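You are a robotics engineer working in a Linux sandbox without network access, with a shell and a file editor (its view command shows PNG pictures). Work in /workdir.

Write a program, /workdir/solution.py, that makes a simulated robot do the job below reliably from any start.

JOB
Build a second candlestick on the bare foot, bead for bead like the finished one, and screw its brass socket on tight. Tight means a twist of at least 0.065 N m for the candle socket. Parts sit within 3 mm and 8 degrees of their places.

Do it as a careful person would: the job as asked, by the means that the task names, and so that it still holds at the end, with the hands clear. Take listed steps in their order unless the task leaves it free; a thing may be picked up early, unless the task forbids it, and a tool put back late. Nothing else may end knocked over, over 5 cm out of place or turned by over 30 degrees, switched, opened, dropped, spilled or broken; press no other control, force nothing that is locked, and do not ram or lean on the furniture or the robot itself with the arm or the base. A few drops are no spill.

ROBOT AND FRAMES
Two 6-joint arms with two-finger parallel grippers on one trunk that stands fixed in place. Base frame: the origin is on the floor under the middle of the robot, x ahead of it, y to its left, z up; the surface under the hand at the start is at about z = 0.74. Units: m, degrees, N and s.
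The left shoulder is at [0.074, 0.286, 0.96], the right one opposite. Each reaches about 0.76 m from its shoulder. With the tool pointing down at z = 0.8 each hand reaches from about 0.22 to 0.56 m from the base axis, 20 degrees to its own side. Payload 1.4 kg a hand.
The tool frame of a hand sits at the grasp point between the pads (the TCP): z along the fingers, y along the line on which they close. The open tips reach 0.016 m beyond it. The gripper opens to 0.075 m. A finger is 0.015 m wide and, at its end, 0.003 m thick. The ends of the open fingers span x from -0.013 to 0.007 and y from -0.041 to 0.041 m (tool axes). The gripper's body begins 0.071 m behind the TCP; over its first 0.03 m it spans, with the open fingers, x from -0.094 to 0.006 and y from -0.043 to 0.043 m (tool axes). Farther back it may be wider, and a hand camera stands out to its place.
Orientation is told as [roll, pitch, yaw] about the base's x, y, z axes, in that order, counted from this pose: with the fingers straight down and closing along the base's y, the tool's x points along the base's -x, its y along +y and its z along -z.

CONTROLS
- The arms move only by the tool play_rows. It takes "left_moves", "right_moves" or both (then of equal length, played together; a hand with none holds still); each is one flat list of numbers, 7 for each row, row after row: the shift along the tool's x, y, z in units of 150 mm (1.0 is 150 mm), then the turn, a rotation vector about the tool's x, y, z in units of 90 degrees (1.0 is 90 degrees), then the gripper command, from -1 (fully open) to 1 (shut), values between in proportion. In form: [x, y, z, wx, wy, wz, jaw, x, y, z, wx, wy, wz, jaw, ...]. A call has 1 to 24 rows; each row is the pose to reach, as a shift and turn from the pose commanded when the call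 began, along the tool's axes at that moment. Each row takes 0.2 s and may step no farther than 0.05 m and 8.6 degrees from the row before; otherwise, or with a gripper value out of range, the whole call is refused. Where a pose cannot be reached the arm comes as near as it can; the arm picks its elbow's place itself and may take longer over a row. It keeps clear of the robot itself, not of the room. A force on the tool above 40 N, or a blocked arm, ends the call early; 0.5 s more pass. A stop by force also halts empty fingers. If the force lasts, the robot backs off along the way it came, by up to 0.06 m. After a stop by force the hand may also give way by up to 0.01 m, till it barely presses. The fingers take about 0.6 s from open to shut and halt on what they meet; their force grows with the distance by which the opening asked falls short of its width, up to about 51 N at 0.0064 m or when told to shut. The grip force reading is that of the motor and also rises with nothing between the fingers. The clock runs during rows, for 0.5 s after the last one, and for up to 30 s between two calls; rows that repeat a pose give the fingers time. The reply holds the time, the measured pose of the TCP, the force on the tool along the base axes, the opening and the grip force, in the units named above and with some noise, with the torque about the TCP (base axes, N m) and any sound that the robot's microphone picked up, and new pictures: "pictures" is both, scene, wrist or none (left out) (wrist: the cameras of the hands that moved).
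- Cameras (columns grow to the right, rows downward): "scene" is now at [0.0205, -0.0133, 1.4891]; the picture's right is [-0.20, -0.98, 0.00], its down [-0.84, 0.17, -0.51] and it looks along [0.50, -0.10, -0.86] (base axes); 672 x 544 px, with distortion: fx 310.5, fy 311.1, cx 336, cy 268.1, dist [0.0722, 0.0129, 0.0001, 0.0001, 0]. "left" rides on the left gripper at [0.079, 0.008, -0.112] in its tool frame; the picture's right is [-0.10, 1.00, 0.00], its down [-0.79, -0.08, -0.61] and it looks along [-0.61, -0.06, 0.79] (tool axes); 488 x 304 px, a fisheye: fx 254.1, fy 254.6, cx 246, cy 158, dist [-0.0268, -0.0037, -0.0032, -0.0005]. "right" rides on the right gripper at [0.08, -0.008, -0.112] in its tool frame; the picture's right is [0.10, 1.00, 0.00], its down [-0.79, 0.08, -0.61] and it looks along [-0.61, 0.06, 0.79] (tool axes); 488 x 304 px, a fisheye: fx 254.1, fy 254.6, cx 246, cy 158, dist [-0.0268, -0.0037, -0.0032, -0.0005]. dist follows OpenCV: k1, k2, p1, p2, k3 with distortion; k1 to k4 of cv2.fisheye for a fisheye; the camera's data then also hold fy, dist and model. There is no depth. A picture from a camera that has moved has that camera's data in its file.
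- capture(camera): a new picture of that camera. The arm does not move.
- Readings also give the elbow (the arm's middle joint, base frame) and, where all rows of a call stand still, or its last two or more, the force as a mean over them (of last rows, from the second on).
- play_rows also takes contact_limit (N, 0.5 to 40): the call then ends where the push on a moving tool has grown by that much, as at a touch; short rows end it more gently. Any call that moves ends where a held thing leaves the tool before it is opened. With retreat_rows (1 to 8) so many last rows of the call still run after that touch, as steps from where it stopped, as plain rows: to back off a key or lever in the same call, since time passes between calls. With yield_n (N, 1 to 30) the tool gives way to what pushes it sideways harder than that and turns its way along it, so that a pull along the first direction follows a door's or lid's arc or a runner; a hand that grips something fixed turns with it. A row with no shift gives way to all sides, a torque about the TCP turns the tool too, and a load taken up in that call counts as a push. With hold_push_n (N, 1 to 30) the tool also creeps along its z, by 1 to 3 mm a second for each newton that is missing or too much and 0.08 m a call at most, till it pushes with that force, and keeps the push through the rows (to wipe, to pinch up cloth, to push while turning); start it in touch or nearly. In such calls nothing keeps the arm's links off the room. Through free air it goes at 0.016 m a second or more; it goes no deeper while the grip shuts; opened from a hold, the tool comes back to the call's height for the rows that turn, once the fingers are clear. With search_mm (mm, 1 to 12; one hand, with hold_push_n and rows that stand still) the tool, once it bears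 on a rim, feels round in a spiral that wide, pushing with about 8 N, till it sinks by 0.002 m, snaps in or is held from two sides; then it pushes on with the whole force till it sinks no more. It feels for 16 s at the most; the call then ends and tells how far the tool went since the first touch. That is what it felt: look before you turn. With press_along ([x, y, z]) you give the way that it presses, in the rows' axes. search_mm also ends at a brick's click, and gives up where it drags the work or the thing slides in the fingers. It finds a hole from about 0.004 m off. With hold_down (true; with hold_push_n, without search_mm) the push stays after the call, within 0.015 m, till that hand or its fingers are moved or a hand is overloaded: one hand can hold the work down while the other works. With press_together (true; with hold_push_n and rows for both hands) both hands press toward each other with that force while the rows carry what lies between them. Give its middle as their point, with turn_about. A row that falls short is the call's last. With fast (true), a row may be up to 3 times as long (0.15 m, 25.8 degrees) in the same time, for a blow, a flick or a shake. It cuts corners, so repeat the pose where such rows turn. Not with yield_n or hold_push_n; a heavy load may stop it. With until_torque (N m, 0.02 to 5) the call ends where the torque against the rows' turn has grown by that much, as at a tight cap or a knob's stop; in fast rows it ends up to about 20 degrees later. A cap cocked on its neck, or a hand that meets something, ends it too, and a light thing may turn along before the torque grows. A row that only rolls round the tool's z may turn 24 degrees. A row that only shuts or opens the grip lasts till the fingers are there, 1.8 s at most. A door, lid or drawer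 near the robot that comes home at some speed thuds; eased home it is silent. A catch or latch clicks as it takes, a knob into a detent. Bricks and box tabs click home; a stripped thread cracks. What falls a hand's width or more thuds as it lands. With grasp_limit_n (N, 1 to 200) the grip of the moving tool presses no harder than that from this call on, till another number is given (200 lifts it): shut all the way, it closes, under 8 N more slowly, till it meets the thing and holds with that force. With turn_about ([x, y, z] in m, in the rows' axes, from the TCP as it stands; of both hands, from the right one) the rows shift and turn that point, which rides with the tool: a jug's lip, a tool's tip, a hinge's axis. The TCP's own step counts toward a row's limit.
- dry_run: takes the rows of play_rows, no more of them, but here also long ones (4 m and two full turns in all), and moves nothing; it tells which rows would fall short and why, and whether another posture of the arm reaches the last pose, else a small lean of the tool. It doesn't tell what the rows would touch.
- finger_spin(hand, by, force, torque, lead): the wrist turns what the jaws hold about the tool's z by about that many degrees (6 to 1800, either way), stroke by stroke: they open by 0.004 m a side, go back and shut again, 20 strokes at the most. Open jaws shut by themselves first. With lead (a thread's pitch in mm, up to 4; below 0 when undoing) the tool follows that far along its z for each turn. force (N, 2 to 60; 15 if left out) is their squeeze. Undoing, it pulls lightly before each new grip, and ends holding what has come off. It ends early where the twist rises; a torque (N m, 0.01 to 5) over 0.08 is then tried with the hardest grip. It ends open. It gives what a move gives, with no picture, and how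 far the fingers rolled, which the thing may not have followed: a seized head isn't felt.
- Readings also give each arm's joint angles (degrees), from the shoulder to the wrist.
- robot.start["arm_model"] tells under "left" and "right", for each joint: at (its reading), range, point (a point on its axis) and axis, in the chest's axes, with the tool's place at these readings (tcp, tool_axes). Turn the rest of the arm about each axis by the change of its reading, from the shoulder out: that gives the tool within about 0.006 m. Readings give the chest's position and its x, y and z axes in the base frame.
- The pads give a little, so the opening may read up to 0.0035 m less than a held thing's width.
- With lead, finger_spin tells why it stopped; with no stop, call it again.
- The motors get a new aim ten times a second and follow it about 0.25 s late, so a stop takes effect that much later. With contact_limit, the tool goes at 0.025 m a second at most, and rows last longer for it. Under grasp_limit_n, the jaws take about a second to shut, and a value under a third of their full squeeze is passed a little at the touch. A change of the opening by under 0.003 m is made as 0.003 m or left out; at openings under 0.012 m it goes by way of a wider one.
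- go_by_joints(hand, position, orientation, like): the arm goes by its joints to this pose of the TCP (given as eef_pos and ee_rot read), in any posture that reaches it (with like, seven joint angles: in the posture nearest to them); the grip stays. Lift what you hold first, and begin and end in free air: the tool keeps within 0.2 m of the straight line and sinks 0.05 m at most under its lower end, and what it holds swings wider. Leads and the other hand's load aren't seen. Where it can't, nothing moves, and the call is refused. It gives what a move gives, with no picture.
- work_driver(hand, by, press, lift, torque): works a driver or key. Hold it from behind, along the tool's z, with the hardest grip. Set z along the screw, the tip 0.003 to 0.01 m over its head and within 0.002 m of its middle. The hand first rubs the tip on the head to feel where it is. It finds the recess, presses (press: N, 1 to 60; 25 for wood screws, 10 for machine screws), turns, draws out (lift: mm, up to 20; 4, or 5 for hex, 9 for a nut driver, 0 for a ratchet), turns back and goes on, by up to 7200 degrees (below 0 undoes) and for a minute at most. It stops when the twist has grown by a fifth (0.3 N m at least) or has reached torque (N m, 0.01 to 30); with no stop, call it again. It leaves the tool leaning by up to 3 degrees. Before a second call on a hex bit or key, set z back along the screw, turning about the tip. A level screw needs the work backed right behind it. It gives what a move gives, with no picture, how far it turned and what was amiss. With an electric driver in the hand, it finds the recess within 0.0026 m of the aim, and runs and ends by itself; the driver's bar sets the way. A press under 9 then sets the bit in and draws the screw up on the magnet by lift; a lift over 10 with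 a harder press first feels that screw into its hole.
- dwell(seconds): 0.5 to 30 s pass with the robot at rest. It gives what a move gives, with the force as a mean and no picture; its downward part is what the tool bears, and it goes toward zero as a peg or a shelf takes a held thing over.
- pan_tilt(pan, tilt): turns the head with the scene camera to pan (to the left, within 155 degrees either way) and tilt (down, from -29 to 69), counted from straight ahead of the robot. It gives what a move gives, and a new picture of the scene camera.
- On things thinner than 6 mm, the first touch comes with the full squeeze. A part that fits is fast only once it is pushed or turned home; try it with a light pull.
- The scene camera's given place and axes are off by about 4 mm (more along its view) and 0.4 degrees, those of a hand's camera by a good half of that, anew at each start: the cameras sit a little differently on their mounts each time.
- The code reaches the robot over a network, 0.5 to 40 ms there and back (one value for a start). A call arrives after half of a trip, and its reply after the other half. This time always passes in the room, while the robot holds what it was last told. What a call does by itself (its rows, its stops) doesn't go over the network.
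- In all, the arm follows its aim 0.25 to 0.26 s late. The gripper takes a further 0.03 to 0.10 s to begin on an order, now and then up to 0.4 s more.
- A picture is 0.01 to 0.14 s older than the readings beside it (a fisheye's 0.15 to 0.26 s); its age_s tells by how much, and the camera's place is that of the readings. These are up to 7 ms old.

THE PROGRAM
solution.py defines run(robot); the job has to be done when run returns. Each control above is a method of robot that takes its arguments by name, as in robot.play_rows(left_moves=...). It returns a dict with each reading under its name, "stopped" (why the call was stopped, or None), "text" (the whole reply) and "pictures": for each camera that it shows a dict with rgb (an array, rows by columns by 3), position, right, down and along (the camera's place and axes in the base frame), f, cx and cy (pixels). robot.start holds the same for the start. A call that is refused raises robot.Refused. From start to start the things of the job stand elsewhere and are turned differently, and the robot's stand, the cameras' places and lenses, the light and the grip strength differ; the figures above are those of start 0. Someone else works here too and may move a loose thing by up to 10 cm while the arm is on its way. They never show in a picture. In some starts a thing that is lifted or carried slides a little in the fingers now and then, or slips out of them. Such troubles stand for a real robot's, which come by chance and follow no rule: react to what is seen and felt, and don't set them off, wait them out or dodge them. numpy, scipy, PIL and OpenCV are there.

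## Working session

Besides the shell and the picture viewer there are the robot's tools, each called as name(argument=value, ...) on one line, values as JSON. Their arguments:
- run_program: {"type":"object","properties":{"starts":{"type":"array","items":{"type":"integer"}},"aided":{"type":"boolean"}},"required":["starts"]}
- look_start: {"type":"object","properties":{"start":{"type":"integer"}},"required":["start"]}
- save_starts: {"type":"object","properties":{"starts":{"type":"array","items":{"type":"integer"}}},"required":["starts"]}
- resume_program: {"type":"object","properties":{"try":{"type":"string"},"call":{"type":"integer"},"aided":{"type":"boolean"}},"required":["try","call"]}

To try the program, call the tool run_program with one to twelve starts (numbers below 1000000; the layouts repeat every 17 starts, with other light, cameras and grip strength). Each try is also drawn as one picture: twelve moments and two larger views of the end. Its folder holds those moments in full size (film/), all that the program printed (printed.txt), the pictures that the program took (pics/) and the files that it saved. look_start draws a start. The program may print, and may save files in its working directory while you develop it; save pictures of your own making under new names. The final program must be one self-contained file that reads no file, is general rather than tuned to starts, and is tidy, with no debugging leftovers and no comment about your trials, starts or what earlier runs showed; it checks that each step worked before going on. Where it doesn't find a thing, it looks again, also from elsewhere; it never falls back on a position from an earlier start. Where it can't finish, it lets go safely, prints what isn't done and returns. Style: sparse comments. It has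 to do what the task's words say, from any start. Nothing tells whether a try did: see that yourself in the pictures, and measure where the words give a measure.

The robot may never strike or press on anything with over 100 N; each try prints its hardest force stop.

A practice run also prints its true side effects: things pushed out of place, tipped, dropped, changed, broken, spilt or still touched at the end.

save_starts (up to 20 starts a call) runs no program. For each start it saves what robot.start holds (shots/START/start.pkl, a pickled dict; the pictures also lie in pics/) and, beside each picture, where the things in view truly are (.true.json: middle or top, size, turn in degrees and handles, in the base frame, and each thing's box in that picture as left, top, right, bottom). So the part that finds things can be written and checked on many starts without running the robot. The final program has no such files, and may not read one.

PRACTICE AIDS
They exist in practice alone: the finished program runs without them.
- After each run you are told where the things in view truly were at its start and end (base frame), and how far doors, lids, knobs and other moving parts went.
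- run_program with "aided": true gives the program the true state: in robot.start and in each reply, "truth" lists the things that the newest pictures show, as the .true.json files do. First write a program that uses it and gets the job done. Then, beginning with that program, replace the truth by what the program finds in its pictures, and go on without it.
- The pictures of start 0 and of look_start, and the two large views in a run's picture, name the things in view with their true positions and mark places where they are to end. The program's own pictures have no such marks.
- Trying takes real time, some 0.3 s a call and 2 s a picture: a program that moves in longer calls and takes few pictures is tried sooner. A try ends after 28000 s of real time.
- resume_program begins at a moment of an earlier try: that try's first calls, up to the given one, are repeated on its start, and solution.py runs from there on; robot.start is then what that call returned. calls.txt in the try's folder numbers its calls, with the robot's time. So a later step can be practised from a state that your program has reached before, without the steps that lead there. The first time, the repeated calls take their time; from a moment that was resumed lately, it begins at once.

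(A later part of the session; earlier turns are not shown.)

```bash
cd /workdir && cat src/arm.py src/pose.py src/fit.py src/bench.py
```

```text
def flex(torque):
    """How far play and twist put each link from its motor's reading."""
    play = [0.18, 0.18, 0.18, 0.19, 0.18, 0.1] * np.tanh(torque / [0.11, 0.11, 0.11, 2.0, 0.85, 0.85])
    return -play - torque * [0.05, 0.05, 0.02, 0.02, 0.03, 0.0]


class Arm:
    """Moves one arm in joint space and makes up for the friction and the play of each joint.

    q holds the angles of the links, aim those that the motors were last told.
    """

    def __init__(self, robot, side):
        self.robot, self.side = robot, side
        self.plain, self.kin = Kinematics(robot.start, side), Kinematics(robot.start, side)
        self.friction = np.array([[0.42, 0.45, 0.8, 1.1, 1.0, 0.8], [-0.42, -0.55, -1.1, -0.95, -1.0, -0.8]])
        self.jaw, self.gap, self.aim = -1.0, JAW_SPAN, None
        self.read(robot.start)
        self.lens = View(robot.start['pictures'][side])
        p, R = self.plain.pose(self.motor)
        self.mount = R.T @ (self.lens.p - p), R.T @ self.lens.R
        self.gains, self.parked, self.partner = 1.0, False, None
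        self.held, self.source, self.burden = None, None, 0.0
        out = 1 if side == 'left' else -1
        self.home = self.plain.solve(np.array([0.22, 0.48 * out, 1.0]), tool_axes(30 * out, 10))[0]
        self.aside = self.plain.solve(np.array([0.31, 0.34 * out, 0.98]), tool_axes(0, 10))[0]
        self.set_errors(ARM_USUAL)

    def set_errors(self, errors):
        """Those of Kinematics, then the shift (mm) and turn (degrees) of the camera on its mount."""
        self.errors = errors
        self.kin.set_errors(errors[:12])
        self.eye, self.eye_axes = self.mount[0] + errors[12:15] / 1000, self.mount[1] @ rot(np.radians(errors[15:]))

    def camera(self, q):
        p, R = self.kin.pose(q)
        return p + R @ self.eye, R @ self.eye_axes

    def pixels(self, q, points):
        """Where points (poses, n, 3) show in the hand's camera at the poses q."""
        p, R = self.camera(q)
        return self.lens.lens((points - p[:, None]) @ R)

    def balls(self, q, gap=None, held=None):
        held = held or self.held
        return arm_balls(self.kin, q, gap or self.gap, held and load_balls(held))

    def hulls(self, gap):
        return [hull_of(self.lens.lens((block - self.eye) @ self.eye_axes)) for block in hand_blocks(gap)]

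    def look(self):
        view = View(self.play(self.aim[None], pictures='wrist')['pictures'][self.side], self.gains)
        view.arm, view.q, view.gap = self, self.q, self.width
        return self.place(view)

    def place(self, view):
        view.p, view.R = self.camera(view.q)
        view.covered = self.hulls(view.gap)
        return view

    def read(self, reply):
        p = np.array(reply[self.side + '_eef_pos'], float)
        R = Rotation.from_euler('xyz', reply[self.side + '_ee_rot'], degrees=True).as_matrix() @ FINGERS_DOWN
        q = np.delete(np.array(reply[self.side + '_joint angles'], float), 2)
        p0, R0 = self.plain.pose(q)
        weight = np.array([1e4] * 3 + [500] * 3)
        lhs = np.vstack([self.plain.jacobian(q) * weight[:, None], 15 * np.eye(6)])
        rhs = np.concatenate([np.concatenate([p - p0, rotvec(R @ R0.T)]) * weight, np.zeros(6)])
        self.motor = q + np.linalg.lstsq(lhs, rhs, rcond=None)[0]
        self.q = self.motor + flex(self.plain.weight(q) + (0 if self.aim is None else self.aim - self.motor))
        self.width = reply[self.side + '_grip_width']
        self.reply = reply
        return reply

    def take_aim(self):
        """Makes the commanded pose a known one again."""
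        self.aim = np.clip(self.motor, self.kin.limits[:, 0] + 1, self.kin.limits[:, 1] - 1)
        p, R = self.plain.pose(self.aim)
        rpy = Rotation.from_matrix(R @ FINGERS_DOWN).as_euler('xyz', degrees=True)
        self.read(self.robot.go_by_joints(hand=self.side, position=p.tolist(), orientation=rpy.tolist(),
                                          like=np.insert(self.aim, 2, 0).tolist()))

    def leads(self, q):
        """How far the aim must be ahead of each link to move it forward, and to move it back."""
        weight = self.plain.weight(q, self.burden)[..., None, :]
        push = self.friction + np.abs(weight) * [[0, 0.16, 0, 0, 0, 0], [0, -0.22, 0, -0.05, 0, 0]]
        return push - flex(weight + push) + weight - self.plain.weight(q)[..., None, :]

    def play(self, aims, jaws=None, **options):
        aims = np.clip(aims, self.kin.limits[:, 0] + 0.3, self.kin.limits[:, 1] - 0.3)
        jaws = np.broadcast_to(self.jaw if jaws is None else jaws, len(aims))
        for first in range(0, len(aims), 24):
            part = slice(first, first + 24)
            (p0, R0), (p, R) = self.plain.pose(self.aim), self.plain.pose(aims[part])
            rows = np.column_stack([(p - p0) @ R0 / 0.15, rotvec(R0.T @ R) / (math.pi / 2), jaws[part]])
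            reply = self.robot.play_rows(**{self.side + '_moves': rows.ravel().tolist()}, **options)
            self.aim, self.jaw = aims[part][-1], float(jaws[part][-1])
            self.read(reply)
            if reply['stopped'] or 'out of reach' in reply['text']:
                if 'left the tool' in str(reply['stopped']):
                    self.forget_load()
                for arm in [self, self.partner] if reply['stopped'] else [self]:
                    arm.aim = None
                    arm.read(reply)
                    arm.take_aim()
                raise Trouble('the %s arm was stopped: %s' % (self.side, reply['stopped'] or 'out of reach'))
        return reply

    def follow(self, way, speed=0.025, rest=2, free=True, **options):
        """Goes through joint waypoints at up to speed metres a row; in free air it learns the friction."""
        way = np.array(way)
        dense = np.vstack([way[:1]] + [between(a, b, 0.002)[1:] for a, b in zip(way, way[1:])])
        p, R = self.kin.pose(dense)
        turn = np.degrees(norm(rotvec(R[1:] @ R[:-1].transpose(0, 2, 1))))
        rows = np.maximum.reduce([norm(np.diff(p, axis=0)) / speed, turn / min(5.5, speed * 300),
                                  np.abs(np.diff(dense, axis=0)).max(1) / 7])
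        clock = np.concatenate([[0], np.cumsum(rows + 1e-9)])
        count = int(clock[-1]) + 3
        pace = np.minimum(np.minimum(np.arange(1, count + 1), np.arange(count, 0, -1)), 3.0)
        ticks = np.cumsum(pace) / pace.sum() * clock[-1]
        path = np.stack([np.interp(ticks, clock, joint) for joint in dense.T], 1)
        lead, held, aims = self.aim - self.q, self.q.copy(), []
        for q, leads in zip(path, self.leads(path)):
            moving = np.abs(q - held) > 0.06
            wanted = np.where(moving, np.where(q > held, *leads), lead)
            while np.abs(wanted - lead).sum() > 2.5:
                lead = lead + (wanted - lead) * 2.5 / np.abs(wanted - lead).sum()
                aims.append(held + lead)
            lead, held = wanted, np.where(moving, q, held)
            aims.append(held + lead)
        reply = self.play(np.array(aims + aims[-1:] * rest), **options)
        last = path[-1] - path[max(-4, -len(path))]
        for joint in np.nonzero((np.abs(last) > 0.4) & (np.abs(last) < 6) & (free and rest > 0 and not self.burden))[0]:
            self.friction[int(last[joint] < 0), joint] += 0.3 * np.clip(held - self.q, -0.5, 0.5)[joint]
        return reply

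    def settle(self, goal, slack=0.15, tries=4):
        """Works each joint to within slack degrees of the goal and leaves it at rest in its dead band."""
        extra, leads = np.zeros(6), self.leads(goal)
        for _ in range(tries):
            miss, before = goal - self.q, self.q
            off = np.abs(miss) > slack
            if not off.any():
                break
            aim = np.where(off, goal + np.where(miss > 0, *leads) + np.sign(miss) * extra, self.q + leads.mean(0))
            self.play(np.array([(self.aim + aim) / 2, aim, aim]))
            extra = np.where(off & (np.abs(self.q - before) < 0.07), extra + 0.15, 0)

    def nudge(self, point, shift, axes):
        """Shifts a point of the tool along two axes by the wrist alone, whose joints make the finest steps."""
        jacobian = self.kin.jacobian(self.q)
        slopes = axes @ (jacobian[:3] + np.cross(jacobian[3:].T, self.kin.pose(self.q)[1] @ point).T)[:, 3:]
        step = np.linalg.solve(slopes.T @ slopes + np.eye(3) * 0.0003 ** 2, slopes.T @ axes @ shift)
        self.settle(self.q + np.concatenate([np.zeros(3), step]), np.array([9, 9, 9, 0.12, 0.15, 0.3]), 3)

    def home_in(self, p, R):
        """Goes straight to a pose and works off what is left; gives the last miss in the tool's axes."""
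        goal = self.glide(p, R)
        for tries_left in range(4, -1, -1):
            miss = (p - self.kin.pose(self.q)[0]) @ R
            note('homing', miss * 1000, (goal - self.q).round(1))
            if abs(miss[2]) > 0.002 and tries_left > 1:
                self.settle(goal, np.array([9, 0.2, 0.3, 9, 9, 9]), 1)
            elif norm(miss[:2]) > 0.0015 and tries_left:
                self.nudge(np.zeros(3), R @ miss, R.T[:2])
            else:
                return miss

    def relax(self):
        """Lets each joint rest where it is."""
        aim = self.q + self.leads(self.q).mean(0)
        self.play(np.linspace(self.aim, aim, 3 + int(np.abs(aim - self.aim).sum() / 2))[1:])

    def grip(self, gap, rows=3, **options):
        self.gap = gap
        return self.play(np.array([self.aim] * rows), 1 - 2 * gap / JAW_SPAN, **options)

    def forget_load(self):
        self.held, self.burden = None, 0.0

    def release(self, gap):
        self.forget_load()
        self.relax()
        self.grip(gap, 4)

    def line(self, p, R=None, start=None):
        """Joint waypoints along a straight line of the TCP, or None if it leaves the arm's reach."""
        p0, R0 = self.kin.pose(self.q if start is None else start)
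        turn = np.zeros(3) if R is None else rotvec(R @ R0.T)
        count = 2 + int(norm(p - p0) / 0.008 + norm(turn) / 0.08)
        way = [self.kin.solve(p0 + (p - p0) * t, rot(turn * t) @ R0) for t in np.linspace(0, 1, count)]
        return [q for q, _ in way] if min(margin for _, margin in way[1:]) > 0 else None

    def glide(self, p, R=None, speed=0.008, **options):
        way = self.line(p, R)
        if way is None:
            raise Trouble('the %s arm cannot go straight there' % self.side)
        self.follow(way, speed, **options)
        return way[-1]

    def carried(self):
        """What the hand holds, in the base frame."""
        return self.held.moved(*self.kin.pose(self.q))


def spread_axes(count):
    z = 1 - 2 * (np.arange(count) + 0.5) / count
    turn = np.arange(count) * math.pi * (3 - math.sqrt(5))
    return np.column_stack([np.sqrt(1 - z * z) * np.cos(turn), np.sqrt(1 - z * z) * np.sin(turn), z])


def opening_marks(body, view, axes):
    """For each of the axes, how well the openings that it would show are borne out by dark spots."""
    level = cv2.GaussianBlur(view.light @ np.float32(np.array(COLOURS[body.shape.colour][3]) + 0.3), (0, 0), 1.0)
    side = unit(np.cross(axes, [0.6, 0.8, 0.01]))
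    ring = CIRCLE[::9] @ np.stack([side, np.cross(axes, side)], 1)
    marks = 0
    for radius, height in body.shape.openings:
        centres = body.p + height * axes
        at = np.float32(view.project(np.concatenate([centres[:, None], centres[:, None] + (radius + 0.003) * ring], 1)))
        shades = cv2.remap(level, at[..., 0], at[..., 1], cv2.INTER_LINEAR)
        round_it = np.sort(shades[:, 1:], 1)[:, 1]
        facing = (unit(view.p - centres) * axes).sum(1) * np.sign(height)
        dark = np.clip((round_it - shades[:, 0]) / np.maximum(np.median(shades[:, 1:], 1), 0.02), -0.2, 0.7)
        marks = marks + np.clip((facing - 0.25) / 0.25, 0, 1) * (dark - 0.2)
    return marks


def likely_axes(body, found):
    """Axes of the body that suit the outlines of its patches and their dark spots, the best first."""
    axes = spread_axes(1600)[:1600 if body.kind == 'socket' else 800]
    shifts = np.column_stack([CIRCLE[::2], np.ones(len(CIRCLE[::2]))])
    costs = 0
    for patch in found:
        ways = CIRCLE[::2] @ np.array(frame_of(patch.sight))
        seen = (patch.rays @ ways.T / (patch.rays @ patch.sight)[:, None]).max(0) * norm(body.p - patch.view.p)
        along, profile = axes @ ways.T, body.shape.profile[:, :, None, None]
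        misses = seen - (profile[:, 0] * np.sqrt(1 - along ** 2) + profile[:, 1] * along).max(0)
        misses -= misses @ shifts @ np.linalg.pinv(shifts)
        costs = costs + np.log(1 + (misses ** 2).mean(1) / 0.0004 ** 2) - 2.5 * opening_marks(body, patch.view, axes)
    chosen = []
    for _ in range(3):
        chosen.append(axes[costs.argmin()])
        costs[(axes @ chosen[-1] if body.kind == 'socket' else np.abs(axes @ chosen[-1])) > 0.92] = np.inf
    return chosen


def patch_of(body, view, others):
    """The patch of the body's colour that lies nearest to where it should show."""
    alike = [other for other in others if other.shape.colour == body.shape.colour or other.kind == 'stack']
    found = [(patch, *patch.at(body.p[2])) for patch in patches(view, colour_masks(view)[body.shape.colour] & ~paint(view, alike, 0.002))]
    found = [(norm(p - body.p), patch) for patch, p, radius in found if 0.55 < radius / body.shape.radius < 1.45]
    miss, patch = min(found, key=lambda pair: pair[0], default=(1, None))
    return patch if miss < 0.025 else None


def find_pose(body, views, others):
    """The place and axis of a loose part in close views, as a new body; None if it is not there any more."""
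    found = [patch_of(body, view, others) for view in views]
    if found[-1] is None:
        return None
    found = [patch for patch in found if patch]
    rows = [np.eye(3) - np.outer(patch.sight, patch.sight) for patch in found]
    wanted = [row @ patch.view.p for row, patch in zip(rows, found)]
    p = np.linalg.lstsq(np.vstack(rows + [0.1 * UP]), np.concatenate(wanted + [[0.1 * body.p[2]]]), rcond=None)[0]
    views, trials = [patch.view for patch in found], []
    for axis in [UP] + likely_axes(Body(body.kind, p), found):
        trial = fit(Body(body.kind, p, axis, 0.004, 0.25), views, (6, 4, 2.5, 1.5) if body.kind == 'socket' else (4, 2.5, 1.5), others=others)
        trial.merit = trial.score + 0.2 * np.mean([opening_marks(trial, view, trial.axis[None]) for view in views])
        trials.append(trial)
    return max(trials, key=lambda trial: trial.merit)

EDGE_BIAS = 0.45


def find_edges(view, pixels, normals, mix, reach):
    """How far out along each normal the colour mix falls off most steeply, and how steeply."""
    steps = np.arange(-reach - 2.5, reach + 2.6, 0.5)
    grid = pixels[:, None] + steps[:, None] * normals[:, None]
    colours = 0
    for side in (-0.8, 0.0, 0.8):
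        at = (grid + side * normals[:, None, ::-1] * [1, -1]).astype(np.float32)
        colours = colours + cv2.remap(view.light, at[..., 0], at[..., 1], cv2.INTER_CUBIC, borderMode=cv2.BORDER_REPLICATE) / 3
    level = (colours * mix[:, None]).sum(-1)
    taps = np.arange(-2, 2.1, 0.5)
    fall = np.lib.stride_tricks.sliding_window_view(level, 9, 1) @ (-taps * np.exp(-taps ** 2 / 1.1) / 3.3)
    steps, rows = steps[4:-4], np.arange(len(pixels))
    peak = 1 + np.argmax((fall * np.exp(-0.5 * (steps / (1.2 * reach)) ** 2))[:, 1:-1], 1)
    a, b, c = (fall[rows, peak + k] for k in (-1, 0, 1))
    shift = np.clip(0.25 * (c - a) / np.maximum(2 * b - a - c, 1e-9), -0.5, 0.5)
    return steps[peak] + shift, np.maximum(b, 0) * (b > 0.97 * np.maximum(a, c))


def sightings(body, view, reach, others=()):
    """Outline points of a body with their picture normals, the misses to the edges found, and their strengths."""
    points, normals, rims = body.outline(view)
    pixels = view.project(points)
    keep = view.shows(pixels, 3)
    for hull in view.covered:
        keep &= depth_inside(hull, pixels) < -1.5
    for other in others:
        sight = other.p - view.p
        if sight @ view.R[:, 2] > 0.04:
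            behind = norm(points - view.p) > norm(sight) - other.shape.half * abs(unit(sight) @ other.axis)
            keep &= ~behind | (depth_inside(hull_of(view.project(np.vstack(other.pieces()))), pixels) < -1.5)
    points, normals, rims, pixels = points[keep], normals[keep], rims[keep], pixels[keep]
    if not len(points):
        return points, normals, np.zeros(0), np.zeros(0), rims
    mix = np.array(COLOURS[body.shape.colour][3])
    misses, strengths = find_edges(view, pixels, normals, np.where(rims[:, None], -0.5 * mix - 0.15, mix), reach)
    return points, normals, misses + np.where(rims, 0, EDGE_BIAS), strengths, rims


def fit(body, views, reaches=(5, 3, 2, 1.5), ties=(), others=()):
    """Moves a body till its outline lies on the edges in the views.

    Each tie (direction, value, give) says how far along that direction its middle is known to lie.
    """
    start, upright = body.p.copy(), body.axis.copy()
    for reach in reaches:
        tilts, rows, wanted, trust = np.array(frame_of(body.axis)), [], [], []
        for view in views:
            points, normals, misses, strengths, rims = sightings(body, view, reach, others)
            if len(points) < 5:
                continue
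            moves = [np.broadcast_to(e, points.shape) for e in np.eye(3)] + [np.cross(t, points - body.p) for t in tilts]
            pixels = view.project(points)
            slopes = [((view.project(points + 1e-5 * m) - pixels) * normals).sum(1) / 1e-5 for m in moves]
            rows.append(np.stack(slopes + [~rims, rims], 1))
            wanted.append(misses)
            trust.append(np.minimum(strengths / (0.5 * np.percentile(strengths, 70) + 0.004), 1) ** 2)
        if not rows:
            body.score = 0.0
            return body
        rows, wanted, trust = np.vstack(rows), np.concatenate(wanted), np.concatenate(trust)
        stiff = 1 / np.array([body.give] * 3 + [body.sway] * 2 + [0.25 if body.shape.colour == 'brass' else 0.15, 0.4])
        prior = np.vstack([np.diag(stiff)] + [np.append(way, np.zeros(4)) / give for way, _, give in ties])
        pull = np.concatenate([stiff * np.concatenate([start - body.p, tilts @ np.cross(body.axis, upright), [0, 0]]),
                               [(value - way @ body.p) / give for way, value, give in ties]])
        step = np.zeros(7)
        for scale in np.array([1.0, 0.6, 0.4, 0.3]) * reach:
            weight = trust / (1 + ((wanted - rows @ step) / scale) ** 2) ** 2 / 0.8 ** 2
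            step = np.linalg.solve(rows.T * weight @ rows + prior.T @ prior, rows.T @ (weight * wanted) + prior.T @ pull)
        body.p, body.axis = body.p + step[:3], rot(step[3:5] @ tilts) @ body.axis
        body.score = float(np.mean(trust * np.exp(-0.5 * ((wanted - rows @ step) / 0.6) ** 2)))
    return body


def refit(body, view, others, sway):
    """Finds a body again in one view, close to its known pose or, if that fits clearly better, a little farther off."""
    near, far = (fit(Body(body.kind, body.p, body.axis, give, sway), [view], reaches, [(UP, body.p[2], lift)], others)
                 for give, lift, reaches in ((0.0018, 0.0003, (5, 3, 2, 1.5)), (0.006, 0.002, (12, 8, 5, 2.5, 1.5))))
    return far if far.score > near.score + 0.15 else near


BOSS, TIP = -0.062, 0.084


class Bench:
    """What is known to stand and lie on the work top."""

    def __init__(self, view):
        self.things, self.stack = [], []
        self.foot, self.model, self.desk = None, None, Desk(view)
        self.update(view)

    def top(self):
        return BOSS + sum(2 * SHAPES[kind].half for kind in self.stack)

    def threaded(self):
        tops = BOSS + np.cumsum([2 * SHAPES[kind].half for kind in self.stack])
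        return [Body(kind, self.foot.at(top - SHAPES[kind].half), self.foot.axis) for kind, top in zip(self.stack, tops)]

    def stands(self):
        return [self.foot, self.model, Body('stack', self.model.p, self.model.axis)] + self.threaded()

    def is_level(self, body):
        """Whether it lies wholly on the board or wholly off it."""
        return abs(self.desk.past_board(body.p)) > body.shape.radius + 0.004

    def update(self, view, loads=()):
        """Takes in a picture of the scene camera; what has stayed in place keeps its known pose."""
        places = stands(view, self.desk)
        if len(places) < 2:
            raise Trouble('the two feet are not both in sight')
        known = [self.model, self.foot]
        if self.foot:
            places = min(places, places[::-1], key=lambda ps: sum(norm(p - body.p) for p, body in zip(ps, known)))
        self.model, self.foot = (body if body and norm((body.at(-0.079) - p)[:2]) < 0.009 else Body('foot', p + 0.077 * UP)
                                 for body, p in zip(known, places))
        behind = paint(view, self.stands(), 0.012) | ~view.free
        old, self.things = self.things, []
        for kind, p, _, _ in loose_things(view, [*self.stands(), *loads], 0.004, self.desk):
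            same = [body for body in old if body.kind == kind and norm((body.p - p)[:2]) < body.shape.radius * 0.9]
            self.things.append(same[0] if same else Body(kind, p))
            old = [body for body in old if body not in same]
        for body in old:
            column, row = np.clip(view.project(body.p).astype(int), 0, np.array(behind.shape[::-1]) - 1)
            self.things += [body] if behind[row, column] else []

    def add_from(self, view, loads=(), sought=None):
        """Takes in things that only a hand's camera shows; of the kind that is sought a glimpse will do."""
        for kind, p, _, whole in loose_things(view, [*self.stands(), *self.things, *loads], 0.012, self.desk):
            self.things += [Body(kind, p)] if (whole or kind == sought) and norm(p - view.p) < 0.4 else []

    def posts(self, low, tall, skip=()):
        """Cylinders round the things, with a margin for the low ones and one for the tall ones."""
        posts = [(*body.p[:2], body.p[2] + body.shape.below(-body.axis),
                  body.shape.radius if body.examined and body.tilt() < 5 else body.shape.size, low)
                 for body in self.things if body not in skip]
        for stand in (self.foot, self.model):
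            if stand in skip:
                continue
            slope = norm(stand.axis[:2]) if stand.examined else 0.2 * (not self.is_level(stand))
            posts += [(*stand.at(h)[:2], stand.at(h)[2] + r * slope, r, low) for r, h in ((0.048, -0.078), (0.03, -0.071))]
            if stand is self.model:
                parts = [(0.113, 0.021)]
            else:
                parts = [(self.top(), 0.021 if 'socket' in self.stack else 0.017)] + [(h, 0.003) for h in (-0.04, 0.0, 0.04, TIP)]
            posts += [(*stand.at(h)[:2], stand.at(h)[2], r + slope * (0.04 if stand.examined else h + TIP), tall) for h, r in parts]
        return posts

    def others(self, body):
        return [other for other in self.things + self.stands() if norm(other.p - body.p) > 1e-6]

    def rest(self, body, views, others):
        """Refines a pose by what the body lies on."""
        for level in (TABLE, BOARD):
            if abs(body.lowest() - level) < 0.0045:
                if body.tilt() < (3 if body.kind == 'foot' else 8) and self.is_level(body):
                    body.axis, body.sway = UP.copy(), 0.001
                fit(body, views, (2.5, 1.5), [(UP, level + body.shape.below(body.axis), 0.00015)], others)
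        body.examined = True
        return body

    def free_room(self, spots, skip):
        """How far each spot is from the nearest thing; tall things count as wider."""
        return np.min([norm(spots[:, :2] - [x, y]) - size - 0.05 * (top > BOARD + 0.1) for x, y, top, size, _ in self.posts(0, 0, skip)], 0)

    def free_spots(self, radius, clear, skip):
        """Level places on the work top where a thing of that radius keeps clear of all else."""
        grid = np.stack(np.meshgrid(np.arange(0.2, 0.56, 0.01), np.arange(-0.46, 0.47, 0.01)), -1).reshape(-1, 2)
        past = self.desk.past_board(grid)
        free = (np.abs(past) > radius + 0.012) & (past < 0.17) & (depth_inside(self.desk.top, grid) > radius + 0.01)
        free &= (grid[:, 0] > 0.19 + radius) & (self.free_room(grid, skip) > radius + clear)
        return np.column_stack([grid, self.desk.level(grid)])[free]

    def over_ground(self, points, leaning=None, margin=0.003):
        """Height over the table and the board, which lies wholly behind the lower face of a disc that leans on it."""
        z = points[..., 2]
        gap = np.minimum(z - TABLE, np.hypot(np.maximum(self.desk.past_board(points) - margin, 0), np.maximum(z - BOARD, 0)))
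        if leaning:
            axis = leaning.axis * np.sign(leaning.axis[2])
            gap = np.maximum(gap, np.minimum(z - leaning.lowest(), (points - leaning.p) @ axis + leaning.shape.half))
        return gap
```

```bash
cd /workdir && cat src/rec.py tools/ed.py tools/troubles.sh scratch/v2.py tools/snap.py tools/tr.py
```

```text
import pickle, time, traceback
def plain(x, memo):
    if id(x) in memo: return memo[id(x)]
    if isinstance(x, Rec) or isinstance(x, np.random.Generator): return None
    if isinstance(x, (list, tuple)): return type(x)(plain(y, memo) for y in x)
    if isinstance(x, Shape): return None
    if isinstance(x, (Job, Arm, Body, Bench, Desk, View, Kinematics)):
        memo[id(x)] = d = {'__class': type(x).__name__}
        d.update({k: plain(v, memo) for k, v in vars(x).items() if k not in ('light', 'rgb', 'masks', 'free', 'reply')})
        return d
    return np.array(x) if isinstance(x, np.ndarray) else x
def snap(what):
    if hasattr(note, 'job'): note.snaps.append((len(note.robot.log), what, plain(note.job, {})))
def note(*a):
    r = note.robot
    if a[0] not in ('miss', 'stroke', 'at grip', 'closed', 'homing'): snap(a[0])
    t = next((x[2]['time'] for x in r.log[::-1] if 'time' in x[2]), 0)
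    print('[%d %.0fs]' % (len(r.log), t), *[round(float(x), 4) if isinstance(x, float) else x.round(1 if np.abs(x).max() > 1 else 3) if isinstance(x, np.ndarray) and x.size else x for x in a], file=note.out, flush=True)
def tag(name, **data):
    note.robot.log[-1] = note.robot.log[-1][:3] + (name,)
    note.robot.log.append(('data', data, {}, name))
KIND={'blue r':'blue','brass ':'spacer','red bi':'red','white ':'white','green ':'green','orange':'orange','candle ':'socket','purple':'purple','black ':'black','candles':'foot'}
def truth_near(kind, p):
    for x in note.robot.log[::-1][:3]:
        T = [t for t in x[2].get('truth') or [] if KIND.get(t['name'][:7], KIND.get(t['name'][:6])) == kind and norm(p - t['centre']) < .06]
        if T: return min(T, key=lambda t: norm(p - t['centre']))
def versus(body):
    t = truth_near(body.kind, body.p)
    return 'vs %s t%d' % (((body.p - t['centre']) * 1000).round(1), t['tilt']) if t else ''
def truly(arm):
    b = arm.carried(); t, f = truth_near(b.kind, b.p), truth_near('foot', note.job.bench.foot.p)
    return 'true %s t%d/%d' % ((np.array(f['centre']) + [0, 0, TIP + b.shape.half] - t['centre']) * 1000, t['tilt'], f['tilt']) if t and f else ''
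def screwed():
    for x in note.robot.log[::-1][:3]:
        S = {t['name'][:7]: t for t in x[2].get('truth') or []}; s, f = S.get('candle '), S.get('candles')
        if s and f: return 'dz %.0f yaw %d t%d foot %s %d' % ((s['centre'][2] - f['centre'][2]) * 1000, (s['yaw'] - f['yaw']) % 360, s['tilt'], f['centre'][:2], f['yaw'])
    return ''
class Rec:
    def __init__(self, robot):
        self._r, self.start, self.Refused, self.log = robot, robot.start, robot.Refused, [('start', {}, robot.start, '')]
        self.tag = ''
    def __getattr__(self, name):
        f = getattr(self._r, name)
        def call(**kw):
            r = f(**kw)
            self.log.append((name, dict(kw), r, self.tag))
            return r
        return call
    def save(self):
        pickle.dump(self.log, open('log.pkl', 'wb'))

def run(robot):
    np.set_printoptions(precision=4, suppress=True, linewidth=170)
    r = note.robot = Rec(robot); note.out = open('notes.txt', 'w'); note.snaps = []
    try:
        experiment(r)
    except Exception:
        note(traceback.format_exc()); print(traceback.format_exc()[-300:])
    finally:
        r.save(); pickle.dump(note.snaps, open('snaps.pkl', 'wb'))

def sub(path, old, new, count=1):
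    path = '/workdir/src/' + path
    s = open(path).read()
    assert s.count(old) >= 1, (path, old)
    open(path, 'w').write(s.replace(old, new, count))
#!/bin/sh
for r in runs/$1; do echo "$r: $(grep TROUBLE $r/notes.txt | sed -E 's/^\[([0-9]+) [0-9]+s\] TROUBLE (the )?/\1 /; s/stopped in row.*hand.: //; s/; the commanded.*//; s/ +$//' | awk '{i=$1; $1=""; if ($0==p) printf ",%s", i; else printf " |%s @%s", $0, i; p=$0}' | cut -c1-700)"; done
import sys; sys.path.insert(0,'/workdir/tools')
from snap import *
run=sys.argv[1]; ims=[]
for i in sys.argv[2:]:
    job,view=hand_view(run,int(i),'held'); arm=view.arm
    own=copy.copy(view); own.p,own.R=arm.eye,arm.eye_axes
    p,R=arm.kin.pose(arm.q)
    print(arm.held.p*1000,[(R.T@(np.array(t['centre'])-p)*1000).round(1) for t in view.truth if kind(t)==arm.held.kind])
    ims.append(overlay(own,[arm.held],400,half=75))
cv2.imwrite('/tmp/v.png',np.hstack(ims)[...,::-1])
# rebuilds the Job of a try at a note index: job, L = restore('023_start0', 303)
import sys; sys.path.insert(0,'/workdir/tools')
from vis import *
def note(*a): print(' ', *[x.round(3) if isinstance(x,np.ndarray) else x for x in a])
def versus(b): return ''
truly=tag=screwed=lambda *a,**k:''
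np.set_printoptions(precision=3,suppress=True,linewidth=170)
def build(x,memo):
    if id(x) in memo: return memo[id(x)]
    if isinstance(x,(list,tuple)): return type(x)(build(y,memo) for y in x)
    if isinstance(x,dict) and '__class' in x:
        C=globals()[x['__class']]; o=memo[id(x)]=C.__new__(C)
        for k,v in x.items(): setattr(o,k,build(v,memo))
        if C is Body: o.shape=SHAPES[o.kind]
        if C is View: o.rgb=np.zeros((304,488,3) if o.fisheye else (544,672,3),np.uint8)
        if C is Job: o.rng=np.random.default_rng(0)
        return o
    return x
_C={}
def restore(run,index,what=None):
    if run not in _C: _C[run]=pickle.load(open('/workdir/runs/%s/snaps.pkl'%run,'rb')),load(run)
    S,L=_C[run]
    return build([s for s in S if s[0]<=index and what in(None,s[1])][-1][2],{}),L
def hand_view(run,index,what=None):
    """the newest hand picture at that note index, placed by the snapshot's arm"""
    job,L=restore(run,index,what)
    for a in job.arms:
        r=L[index-1][2]
        if a.side in (r.get('pictures') or {}):
            w=View(r['pictures'][a.side],a.gains); w.arm,w.q,w.gap=a,a.q,a.width; w.truth=r.get('truth'); return job,a.place(w)
# trace of calls: tr.py RUN first last
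import sys; sys.path.insert(0,'/workdir/tools')
from snap import *
L=load(sys.argv[1])
for i in range(int(sys.argv[2]),int(sys.argv[3])):
    name,kw,r,_=L[i]
    s='left' if 'left_moves' in kw or kw.get('hand')=='left' else 'right'
    if s+'_eef_pos' not in r: print(i,name); continue
    rows=np.array(kw.get(s+'_moves',[0]*7)).reshape(-1,7)
    print(i+1,name[:4],s[0],len(rows),(rows[-1,:3]*150).round(1),np.array(r[s+'_eef_pos']),r[s+'_joint angles'],'F',r[s+'_ft_force'],'w',r[s+'_grip_width'],(r['stopped'] or '')[:50],r.get('sound',''))
```

```bash
cd /workdir && cat src/space.py src/shapes.py
```

```text
# a finger's sections from its end to its root: z, x of its back, thickness; its front lies at x = 0.007
FINGER = np.array([(0.016, -0.002, 0.003), (0.006, -0.009, 0.006), (-0.004, -0.016, 0.010),
                   (-0.017, -0.030, 0.016), (-0.034, -0.048, 0.025), (-0.056, -0.088, 0.035)])


def hand_blocks(gap):
    """Corners of convex blocks, in tool axes, that hide things from the hand's camera."""
    blocks = [[(x, y, z) for x in (-0.1, 0.008) for y in (-0.06, 0.06) for z in (-0.066, -0.1)]]
    for side in (-1, 1):
        sections = [[(x, side * (gap / 2 + y), z) for x in (0.007, back) for y in (0, thick)] for z, back, thick in FINGER]
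        blocks += [sum(sections[:3], []), sum(sections[2:], [])]
    return [np.array(block) for block in blocks]


def hand_balls(gap):
    """Balls (x, y, z, radius) in tool axes that cover the fingers, the gripper's body and its camera."""
    balls = []
    for z, back, thick in [*FINGER, FINGER[:2].mean(0)]:
        front, z = 0.007 - thick / 2, min(z, FINGER_END - thick / 2)
        for x in np.linspace(back, front, 2 + int((front - back) / thick / 1.2)):
            balls += [(x, side * (gap + thick) / 2, z, thick / 2) for side in (-1, 1)]
    balls += [(x, y, -0.088, 0.019) for x in (-0.078, -0.044, -0.011) for y in (-0.045, -0.015, 0.015, 0.045)]
    balls += [(-0.044, 0, z, 0.036) for z in (-0.115, -0.145, -0.175)] + [(-0.082, 0, -0.11, 0.02)]
    balls += [(x, 0, -0.127, 0.012) for x in (0.0, 0.02, 0.04, 0.06)] + [(0.084, 0, -0.118, 0.022)]
    return np.array(balls)


def load_balls(body):
    if body.kind != 'foot':
        return np.append(body.p, body.shape.size)[None]
    return np.array([[*p, 0.011] for p in body.ring(0.039, -0.077)[::4]] + [[*body.at(h), 0.018] for h in (-0.066, -0.04, -0.01)])


def arm_balls(kin, q, gap, load=None):
    """Centres (poses, balls, 3) and radii of balls that cover an arm from the elbow on."""
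    p, R, (elbow, upper, lower, forward) = kin.chain(np.atleast_2d(q))
    hand = hand_balls(gap) if load is None else np.vstack([hand_balls(gap), load])
    links = [elbow + (upper - elbow) * t for t in np.linspace(0, 1, 7)]
    links += [lower + 0.07 * forward, (upper + lower) / 2 + 0.045 * forward]
    centres = np.concatenate([np.stack(links, 1), p[:, None] + hand[:, :3] @ R.transpose(0, 2, 1)], 1)
    return centres, np.concatenate([np.full(len(links), 0.042), hand[:, 3]])


class Obstacles:
    """Upright cylinders (x, y, top, radius, margin), the other arm's balls, the ground and the robot's own trunk."""

    def __init__(self, posts, balls=None, ground=0.0, off_trunk=0.0):
        self.posts, self.balls, self.ground, self.off_trunk = np.array(posts, float).reshape(-1, 5), balls, ground, off_trunk

    def room(self, centres, radii):
        """Clearance beyond the margins, for each pose."""
        x, y, z = np.moveaxis(centres, -1, 0)
        gaps = np.minimum(z - self.ground, np.maximum(x - 0.155, z - 0.905) - self.off_trunk)
        gaps = np.minimum(gaps, np.hypot(x + 0.03, y) - 0.09)
        for side in (-0.3, 0.3):
            gaps = np.minimum(gaps, np.maximum(np.hypot(x - 0.06, y - side) - 0.07, z - 1.03))
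        for px, py, top, radius, margin in self.posts:
            out, over = np.hypot(x - px, y - py) - radius, z - top
            gaps = np.minimum(gaps, np.where((out > 0) & (over > 0), np.hypot(out, over), np.maximum(out, over)) - margin)
        room = (gaps - radii).min(-1)
        if self.balls is not None:
            others, sizes = self.balls
            big, large = radii > 0.004, sizes > 0.004
            a, b = centres[:, big], others[large]
            apart = np.sqrt(np.maximum((a ** 2).sum(-1)[..., None] + (b ** 2).sum(-1) - 2 * a @ b.T, 0))
            room = np.minimum(room, (apart - radii[big, None] - sizes[large]).min((1, 2)) - 0.015)
        return room


JOINT_LEVER = np.array([0.40, 0.35, 0.33, 0.24, 0.17, 0.10]) * math.pi / 180


def between(a, b, step):
    count = 1 + int(norm((b - a) * JOINT_LEVER) / step)
    return a + (b - a) * np.linspace(0, 1, count + 1)[:, None]


class Route:
    """Looks for joint waypoints from a to b that keep room(q) above spare; near the ends their own room will do."""

    def __init__(self, kin, a, b, room, spare):
        self.kin, self.ends, self.room, self.spare = kin, np.array([a, b]), room, spare
        self.short = np.minimum(room(self.ends) - spare, 0) - 0.0005
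        self.rng = np.random.default_rng()

    def free_part(self, a, b):
        """The steps from a towards b as far as they are free, and whether they arrive."""
        steps = between(a, b, 0.012)
        near = np.clip(1.5 - norm((steps[:, None] - self.ends) * JOINT_LEVER) / 0.04, 0, 1)
        blocked = self.room(steps[1:]) < self.spare + (self.short * near[1:]).min(1)
        return (steps[:blocked.argmax() + 1], False) if blocked.any() else (steps, True)

    def guess(self, near):
        """A pose to try: one with the hand shifted from that given, mostly upward, or one with its joints shaken."""
        while True:
            if self.rng.random() < 0.6:
                p, R = self.kin.pose(near)
                q, margin = self.kin.solve(p + self.rng.normal([-0.02, 0, 0.06], 0.07), rot(self.rng.normal(0, 0.25, 3)) @ R)
            else:
                q, margin = near + self.rng.normal(size=6) * [20, 15, 20, 20, 10, 25], 90
            if margin > 2 and q[2] > 30 and ((q > self.kin.limits[:, 0] + 3) & (q < self.kin.limits[:, 1] - 3)).all():
                return q

    def grow(self, tries):
        """Grows a tree of ways from each end till they meet."""
        trees = [[[end]] for end in self.ends]
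        for turn in range(tries):
            target = self.guess(trees[turn % 2][self.rng.integers(len(trees[turn % 2]))][-1])
            for tree in trees[::1 - turn % 2 * 2]:
                way = tree[norm((np.array([way[-1] for way in tree]) - target) * JOINT_LEVER).argmin()]
                steps, arrived = self.free_part(way[-1], target)
                if len(steps) < 3 and not arrived:
                    break
                target = steps[-1 if arrived else -2]
                tree.append(way + [target])
            if arrived:
                return trees[0][-1] + trees[1][-1][-2::-1]
        return None

    def shorten(self, way):
        for _ in range(50):
            i, j = sorted(self.rng.choice(len(way) - 1, 2, replace=False))
            a, b = (way[k] + (way[k + 1] - way[k]) * self.rng.random() for k in (i, j))
            if self.free_part(a, b)[1]:
                way = way[:i + 1] + [a, b] + way[j + 1:]
        return way


def find_way(kin, a, b, room, spares=(0.012, 0.0)):
    """Joint waypoints from a to b: the straight way if it is free, else a way round with as much to spare as can be found."""
    if Route(kin, a, b, room, 0.0).free_part(a, b)[1]:
        return [a, b]
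    for spare in spares:
        route = Route(kin, a, b, room, spare)
        ways = [route.shorten(way) for way in itertools.islice(iter(lambda: route.grow(400), None), 3)]
        if ways:
            return min(ways, key=lambda way: norm(np.diff(way, axis=0) * JOINT_LEVER).sum())
    return None


CIRCLE = np.array([(math.cos(t), math.sin(t)) for t in np.radians(np.arange(0, 360, 5))])


def mirrored(half):
    return [(r, -h) for r, h in half[::-1]] + half


def ball_profile(radius, half_height):
    return mirrored([(math.sqrt(radius ** 2 - h ** 2), h) for h in np.linspace(0.5, half_height, 9)])


class Shape:
    """A turned part: convex pieces as (radius, height) in mm about its middle, and dark openings in its ends."""

    def __init__(self, colour, pieces, openings=()):
        self.colour = colour
        self.pieces = [np.array(piece, float) / 1000 for piece in pieces]
        self.openings = [(r / 1000, h / 1000) for r, h in openings]
        self.profile = np.vstack(self.pieces)
        self.radius, self.half = self.profile[:, 0].max(), self.profile[:, 1].max()
        self.size = float(norm(self.profile).max())
        sole = self.profile[self.profile[:, 1] < self.profile[:, 1].min() + 1e-4, 0].max()
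        self.topple = math.degrees(math.atan2(sole, self.half))

    def below(self, axis):
        """How far the lowest point lies under the middle."""
        return float((self.profile[:, 0] * math.hypot(*axis[:2]) - self.profile[:, 1] * axis[2]).max())


def bead(colour, profile, sunk=1.0):
    return Shape(colour, [profile], [(3.4, profile[-1][1] - sunk), (3.4, sunk - profile[-1][1])])


SHAPES = {
    'blue': bead('blue', ball_profile(16.5, 14)),
    'purple': bead('purple', ball_profile(16.5, 14)),
    'orange': bead('orange', ball_profile(13, 11)),
    'red': bead('red', mirrored([(15, 1.5), (8.2, 12)])),
    'green': bead('green', mirrored([(11 - 3.5 * (h / 14) ** 2, h) for h in np.linspace(1, 14, 6)])),
    'black': bead('black', mirrored([(11 - 3.5 * (h / 14) ** 2, h) for h in np.linspace(1, 14, 6)])),
    'white': bead('white', mirrored([(16, 4.8), (14.8, 6)])),
    'spacer': bead('brass', mirrored([(13, 4.2), (11.7, 5.5)])),
    'socket': Shape('brass', [[(8.5, -19), (8.5, -9.2)], [(8.5, -9.2), (21, -8.2), (21, -6.7)], [(13.2, -6.7), (13.2, 18)],
                              [(13.2, 18), (14.5, 18.3), (14.5, 19)]], [(11, 19)]),
    'foot': Shape('brass', [[(40, -84), (48, -81), (48, -78), (30, -72), (11, -65.5)],
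                            [(10.5, -66), (10.5, -62)], [(2.5, -62), (2.5, 83), (1.7, 84)]]),
    'stack': Shape('brass', [[(17, -62), (17, 74)], [(21, 84), (21, 113)]]),
}
BEADS = [kind for kind in SHAPES if kind not in ('socket', 'foot', 'stack')]

# hue, hue tolerance, least saturation, and a mix of red, green and blue in which the colour stands out
COLOURS = {
    'red': (-1, 11, 0.45, (1, -0.8, -0.3)),
    'orange': (19, 8, 0.5, (1, -0.4, -0.7)),
    'brass': (41, 14, 0.47, (0.6, 0.4, -1.1)),
    'green': (130, 45, 0.24, (-0.7, 1, -0.35)),
    'blue': (227, 16, 0.44, (-0.2, -0.9, 1)),
    'purple': (275, 28, 0.3, (0.45, -1, 0.55)),
    'white': (None, None, None, (0.8, 0.2, -0.3)),
    'black': (None, None, None, (-0.3, -0.3, -0.3)),
}


class Body:
    """A shape at a place; give and sway are how far (m, rad) a fit is expected to move it."""

    def __init__(self, kind, p, axis=UP, give=0.01, sway=0.5):
        self.kind, self.shape = kind, SHAPES[kind]
        self.p, self.axis = np.array(p, float), unit(axis)
        self.give, self.sway, self.score = give, sway, 0.0
        self.examined = False

    def moved(self, p, R):
        """The same body seen from a frame in which its present frame lies at p, R."""
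        return Body(self.kind, p + R @ self.p, R @ self.axis, self.give, self.sway)

    def tilt(self):
        tilt = angle(self.axis, UP)
        return tilt if self.kind in ('socket', 'foot') else min(tilt, 180 - tilt)

    def lowest(self):
        return self.p[2] - self.shape.below(self.axis)

    def at(self, height):
        return self.p + height * self.axis

    def ring(self, radius, height):
        return self.at(height) + radius * CIRCLE @ np.array(frame_of(self.axis))

    def pieces(self):
        ring = CIRCLE @ np.array(frame_of(self.axis))
        return [(self.p + piece[:, 1, None, None] * self.axis + piece[:, 0, None, None] * ring).reshape(-1, 3)
                for piece in self.shape.pieces]

    def outline(self, view):
        """Points on the visible edges, their outward normals in the picture, and which of them rim an opening."""
        sight = unit(self.p - view.p)
        flat = np.array(frame_of(sight)).T
        pixel = 1 / view.focal[0]

        def plane(points):
            d = points - view.p
            return d @ flat / np.maximum(d @ sight, 0.01)[:, None]

        def trace(points, least):
            points = points[cv2.convexHull(plane(points).astype(np.float32), returnPoints=False)[:, 0]]
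            points = np.vstack([points, points[:1]])
            run = np.concatenate([[0], np.cumsum(norm(np.diff(plane(points), axis=0)))])
            stops = np.linspace(0, run[-1], int(np.clip(run[-1] / pixel / 2, least, 150)), endpoint=False)
            on, ahead, behind = (np.stack([np.interp((stops + shift) % run[-1], run, c) for c in points.T], 1)
                                 for shift in (0, 0.4 * pixel, -0.4 * pixel))
            normals = unit(view.project(ahead) - view.project(behind)) @ [[0, 1], [-1, 0]]
            out = on + unit(np.cross(ahead - behind, on - view.p)) * 1e-4
            out = np.where((((plane(out) - plane(on)) * (plane(on) - plane(points).mean(0))).sum(1) > 0)[:, None],
                           out, 2 * on - out)
            normals *= np.sign(((view.project(out) - view.project(on)) * normals).sum(1))[:, None]
            return on, normals, plane(points)

        traced = [trace(piece, 16) for piece in self.pieces()]
        points, normals, rims = [], [], []
        for i, (on, normal, _) in enumerate(traced):
            keep = np.ones(len(on), bool)
            for j, (_, _, hull) in enumerate(traced):
                if i != j:
                    keep &= depth_inside(hull, plane(on)) < -pixel
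            points.append(on[keep]), normals.append(normal[keep]), rims.append(np.zeros(keep.sum(), bool))
        for radius, height in [] if view.dull else self.shape.openings:
            if unit(view.p - self.at(height)) @ self.axis * np.sign(height) > 0.3:
                on, normal, _ = trace(self.ring(radius, height), 16)
                points.append(on), normals.append(normal), rims.append(np.ones(len(on), bool))
        return np.vstack(points), np.vstack(normals), np.concatenate(rims)


def depth_inside(polygon, points):
    """How far each point lies inside a closed convex polygon; negative outside."""
    sides = np.diff(polygon, axis=0)
    long = norm(sides) > 1e-9
    normals = unit(sides[long]) @ [[0, 1], [-1, 0]]
    normals *= np.sign(((polygon.mean(0) - polygon[:-1][long]) * normals).sum(1))[:, None]
    return (points @ normals.T - (polygon[:-1][long] * normals).sum(1)).min(1)


def hull_of(pixels):
    hull = cv2.convexHull(np.asarray(pixels, np.float32))[:, 0].astype(float)
    return np.vstack([hull, hull[:1]])
```

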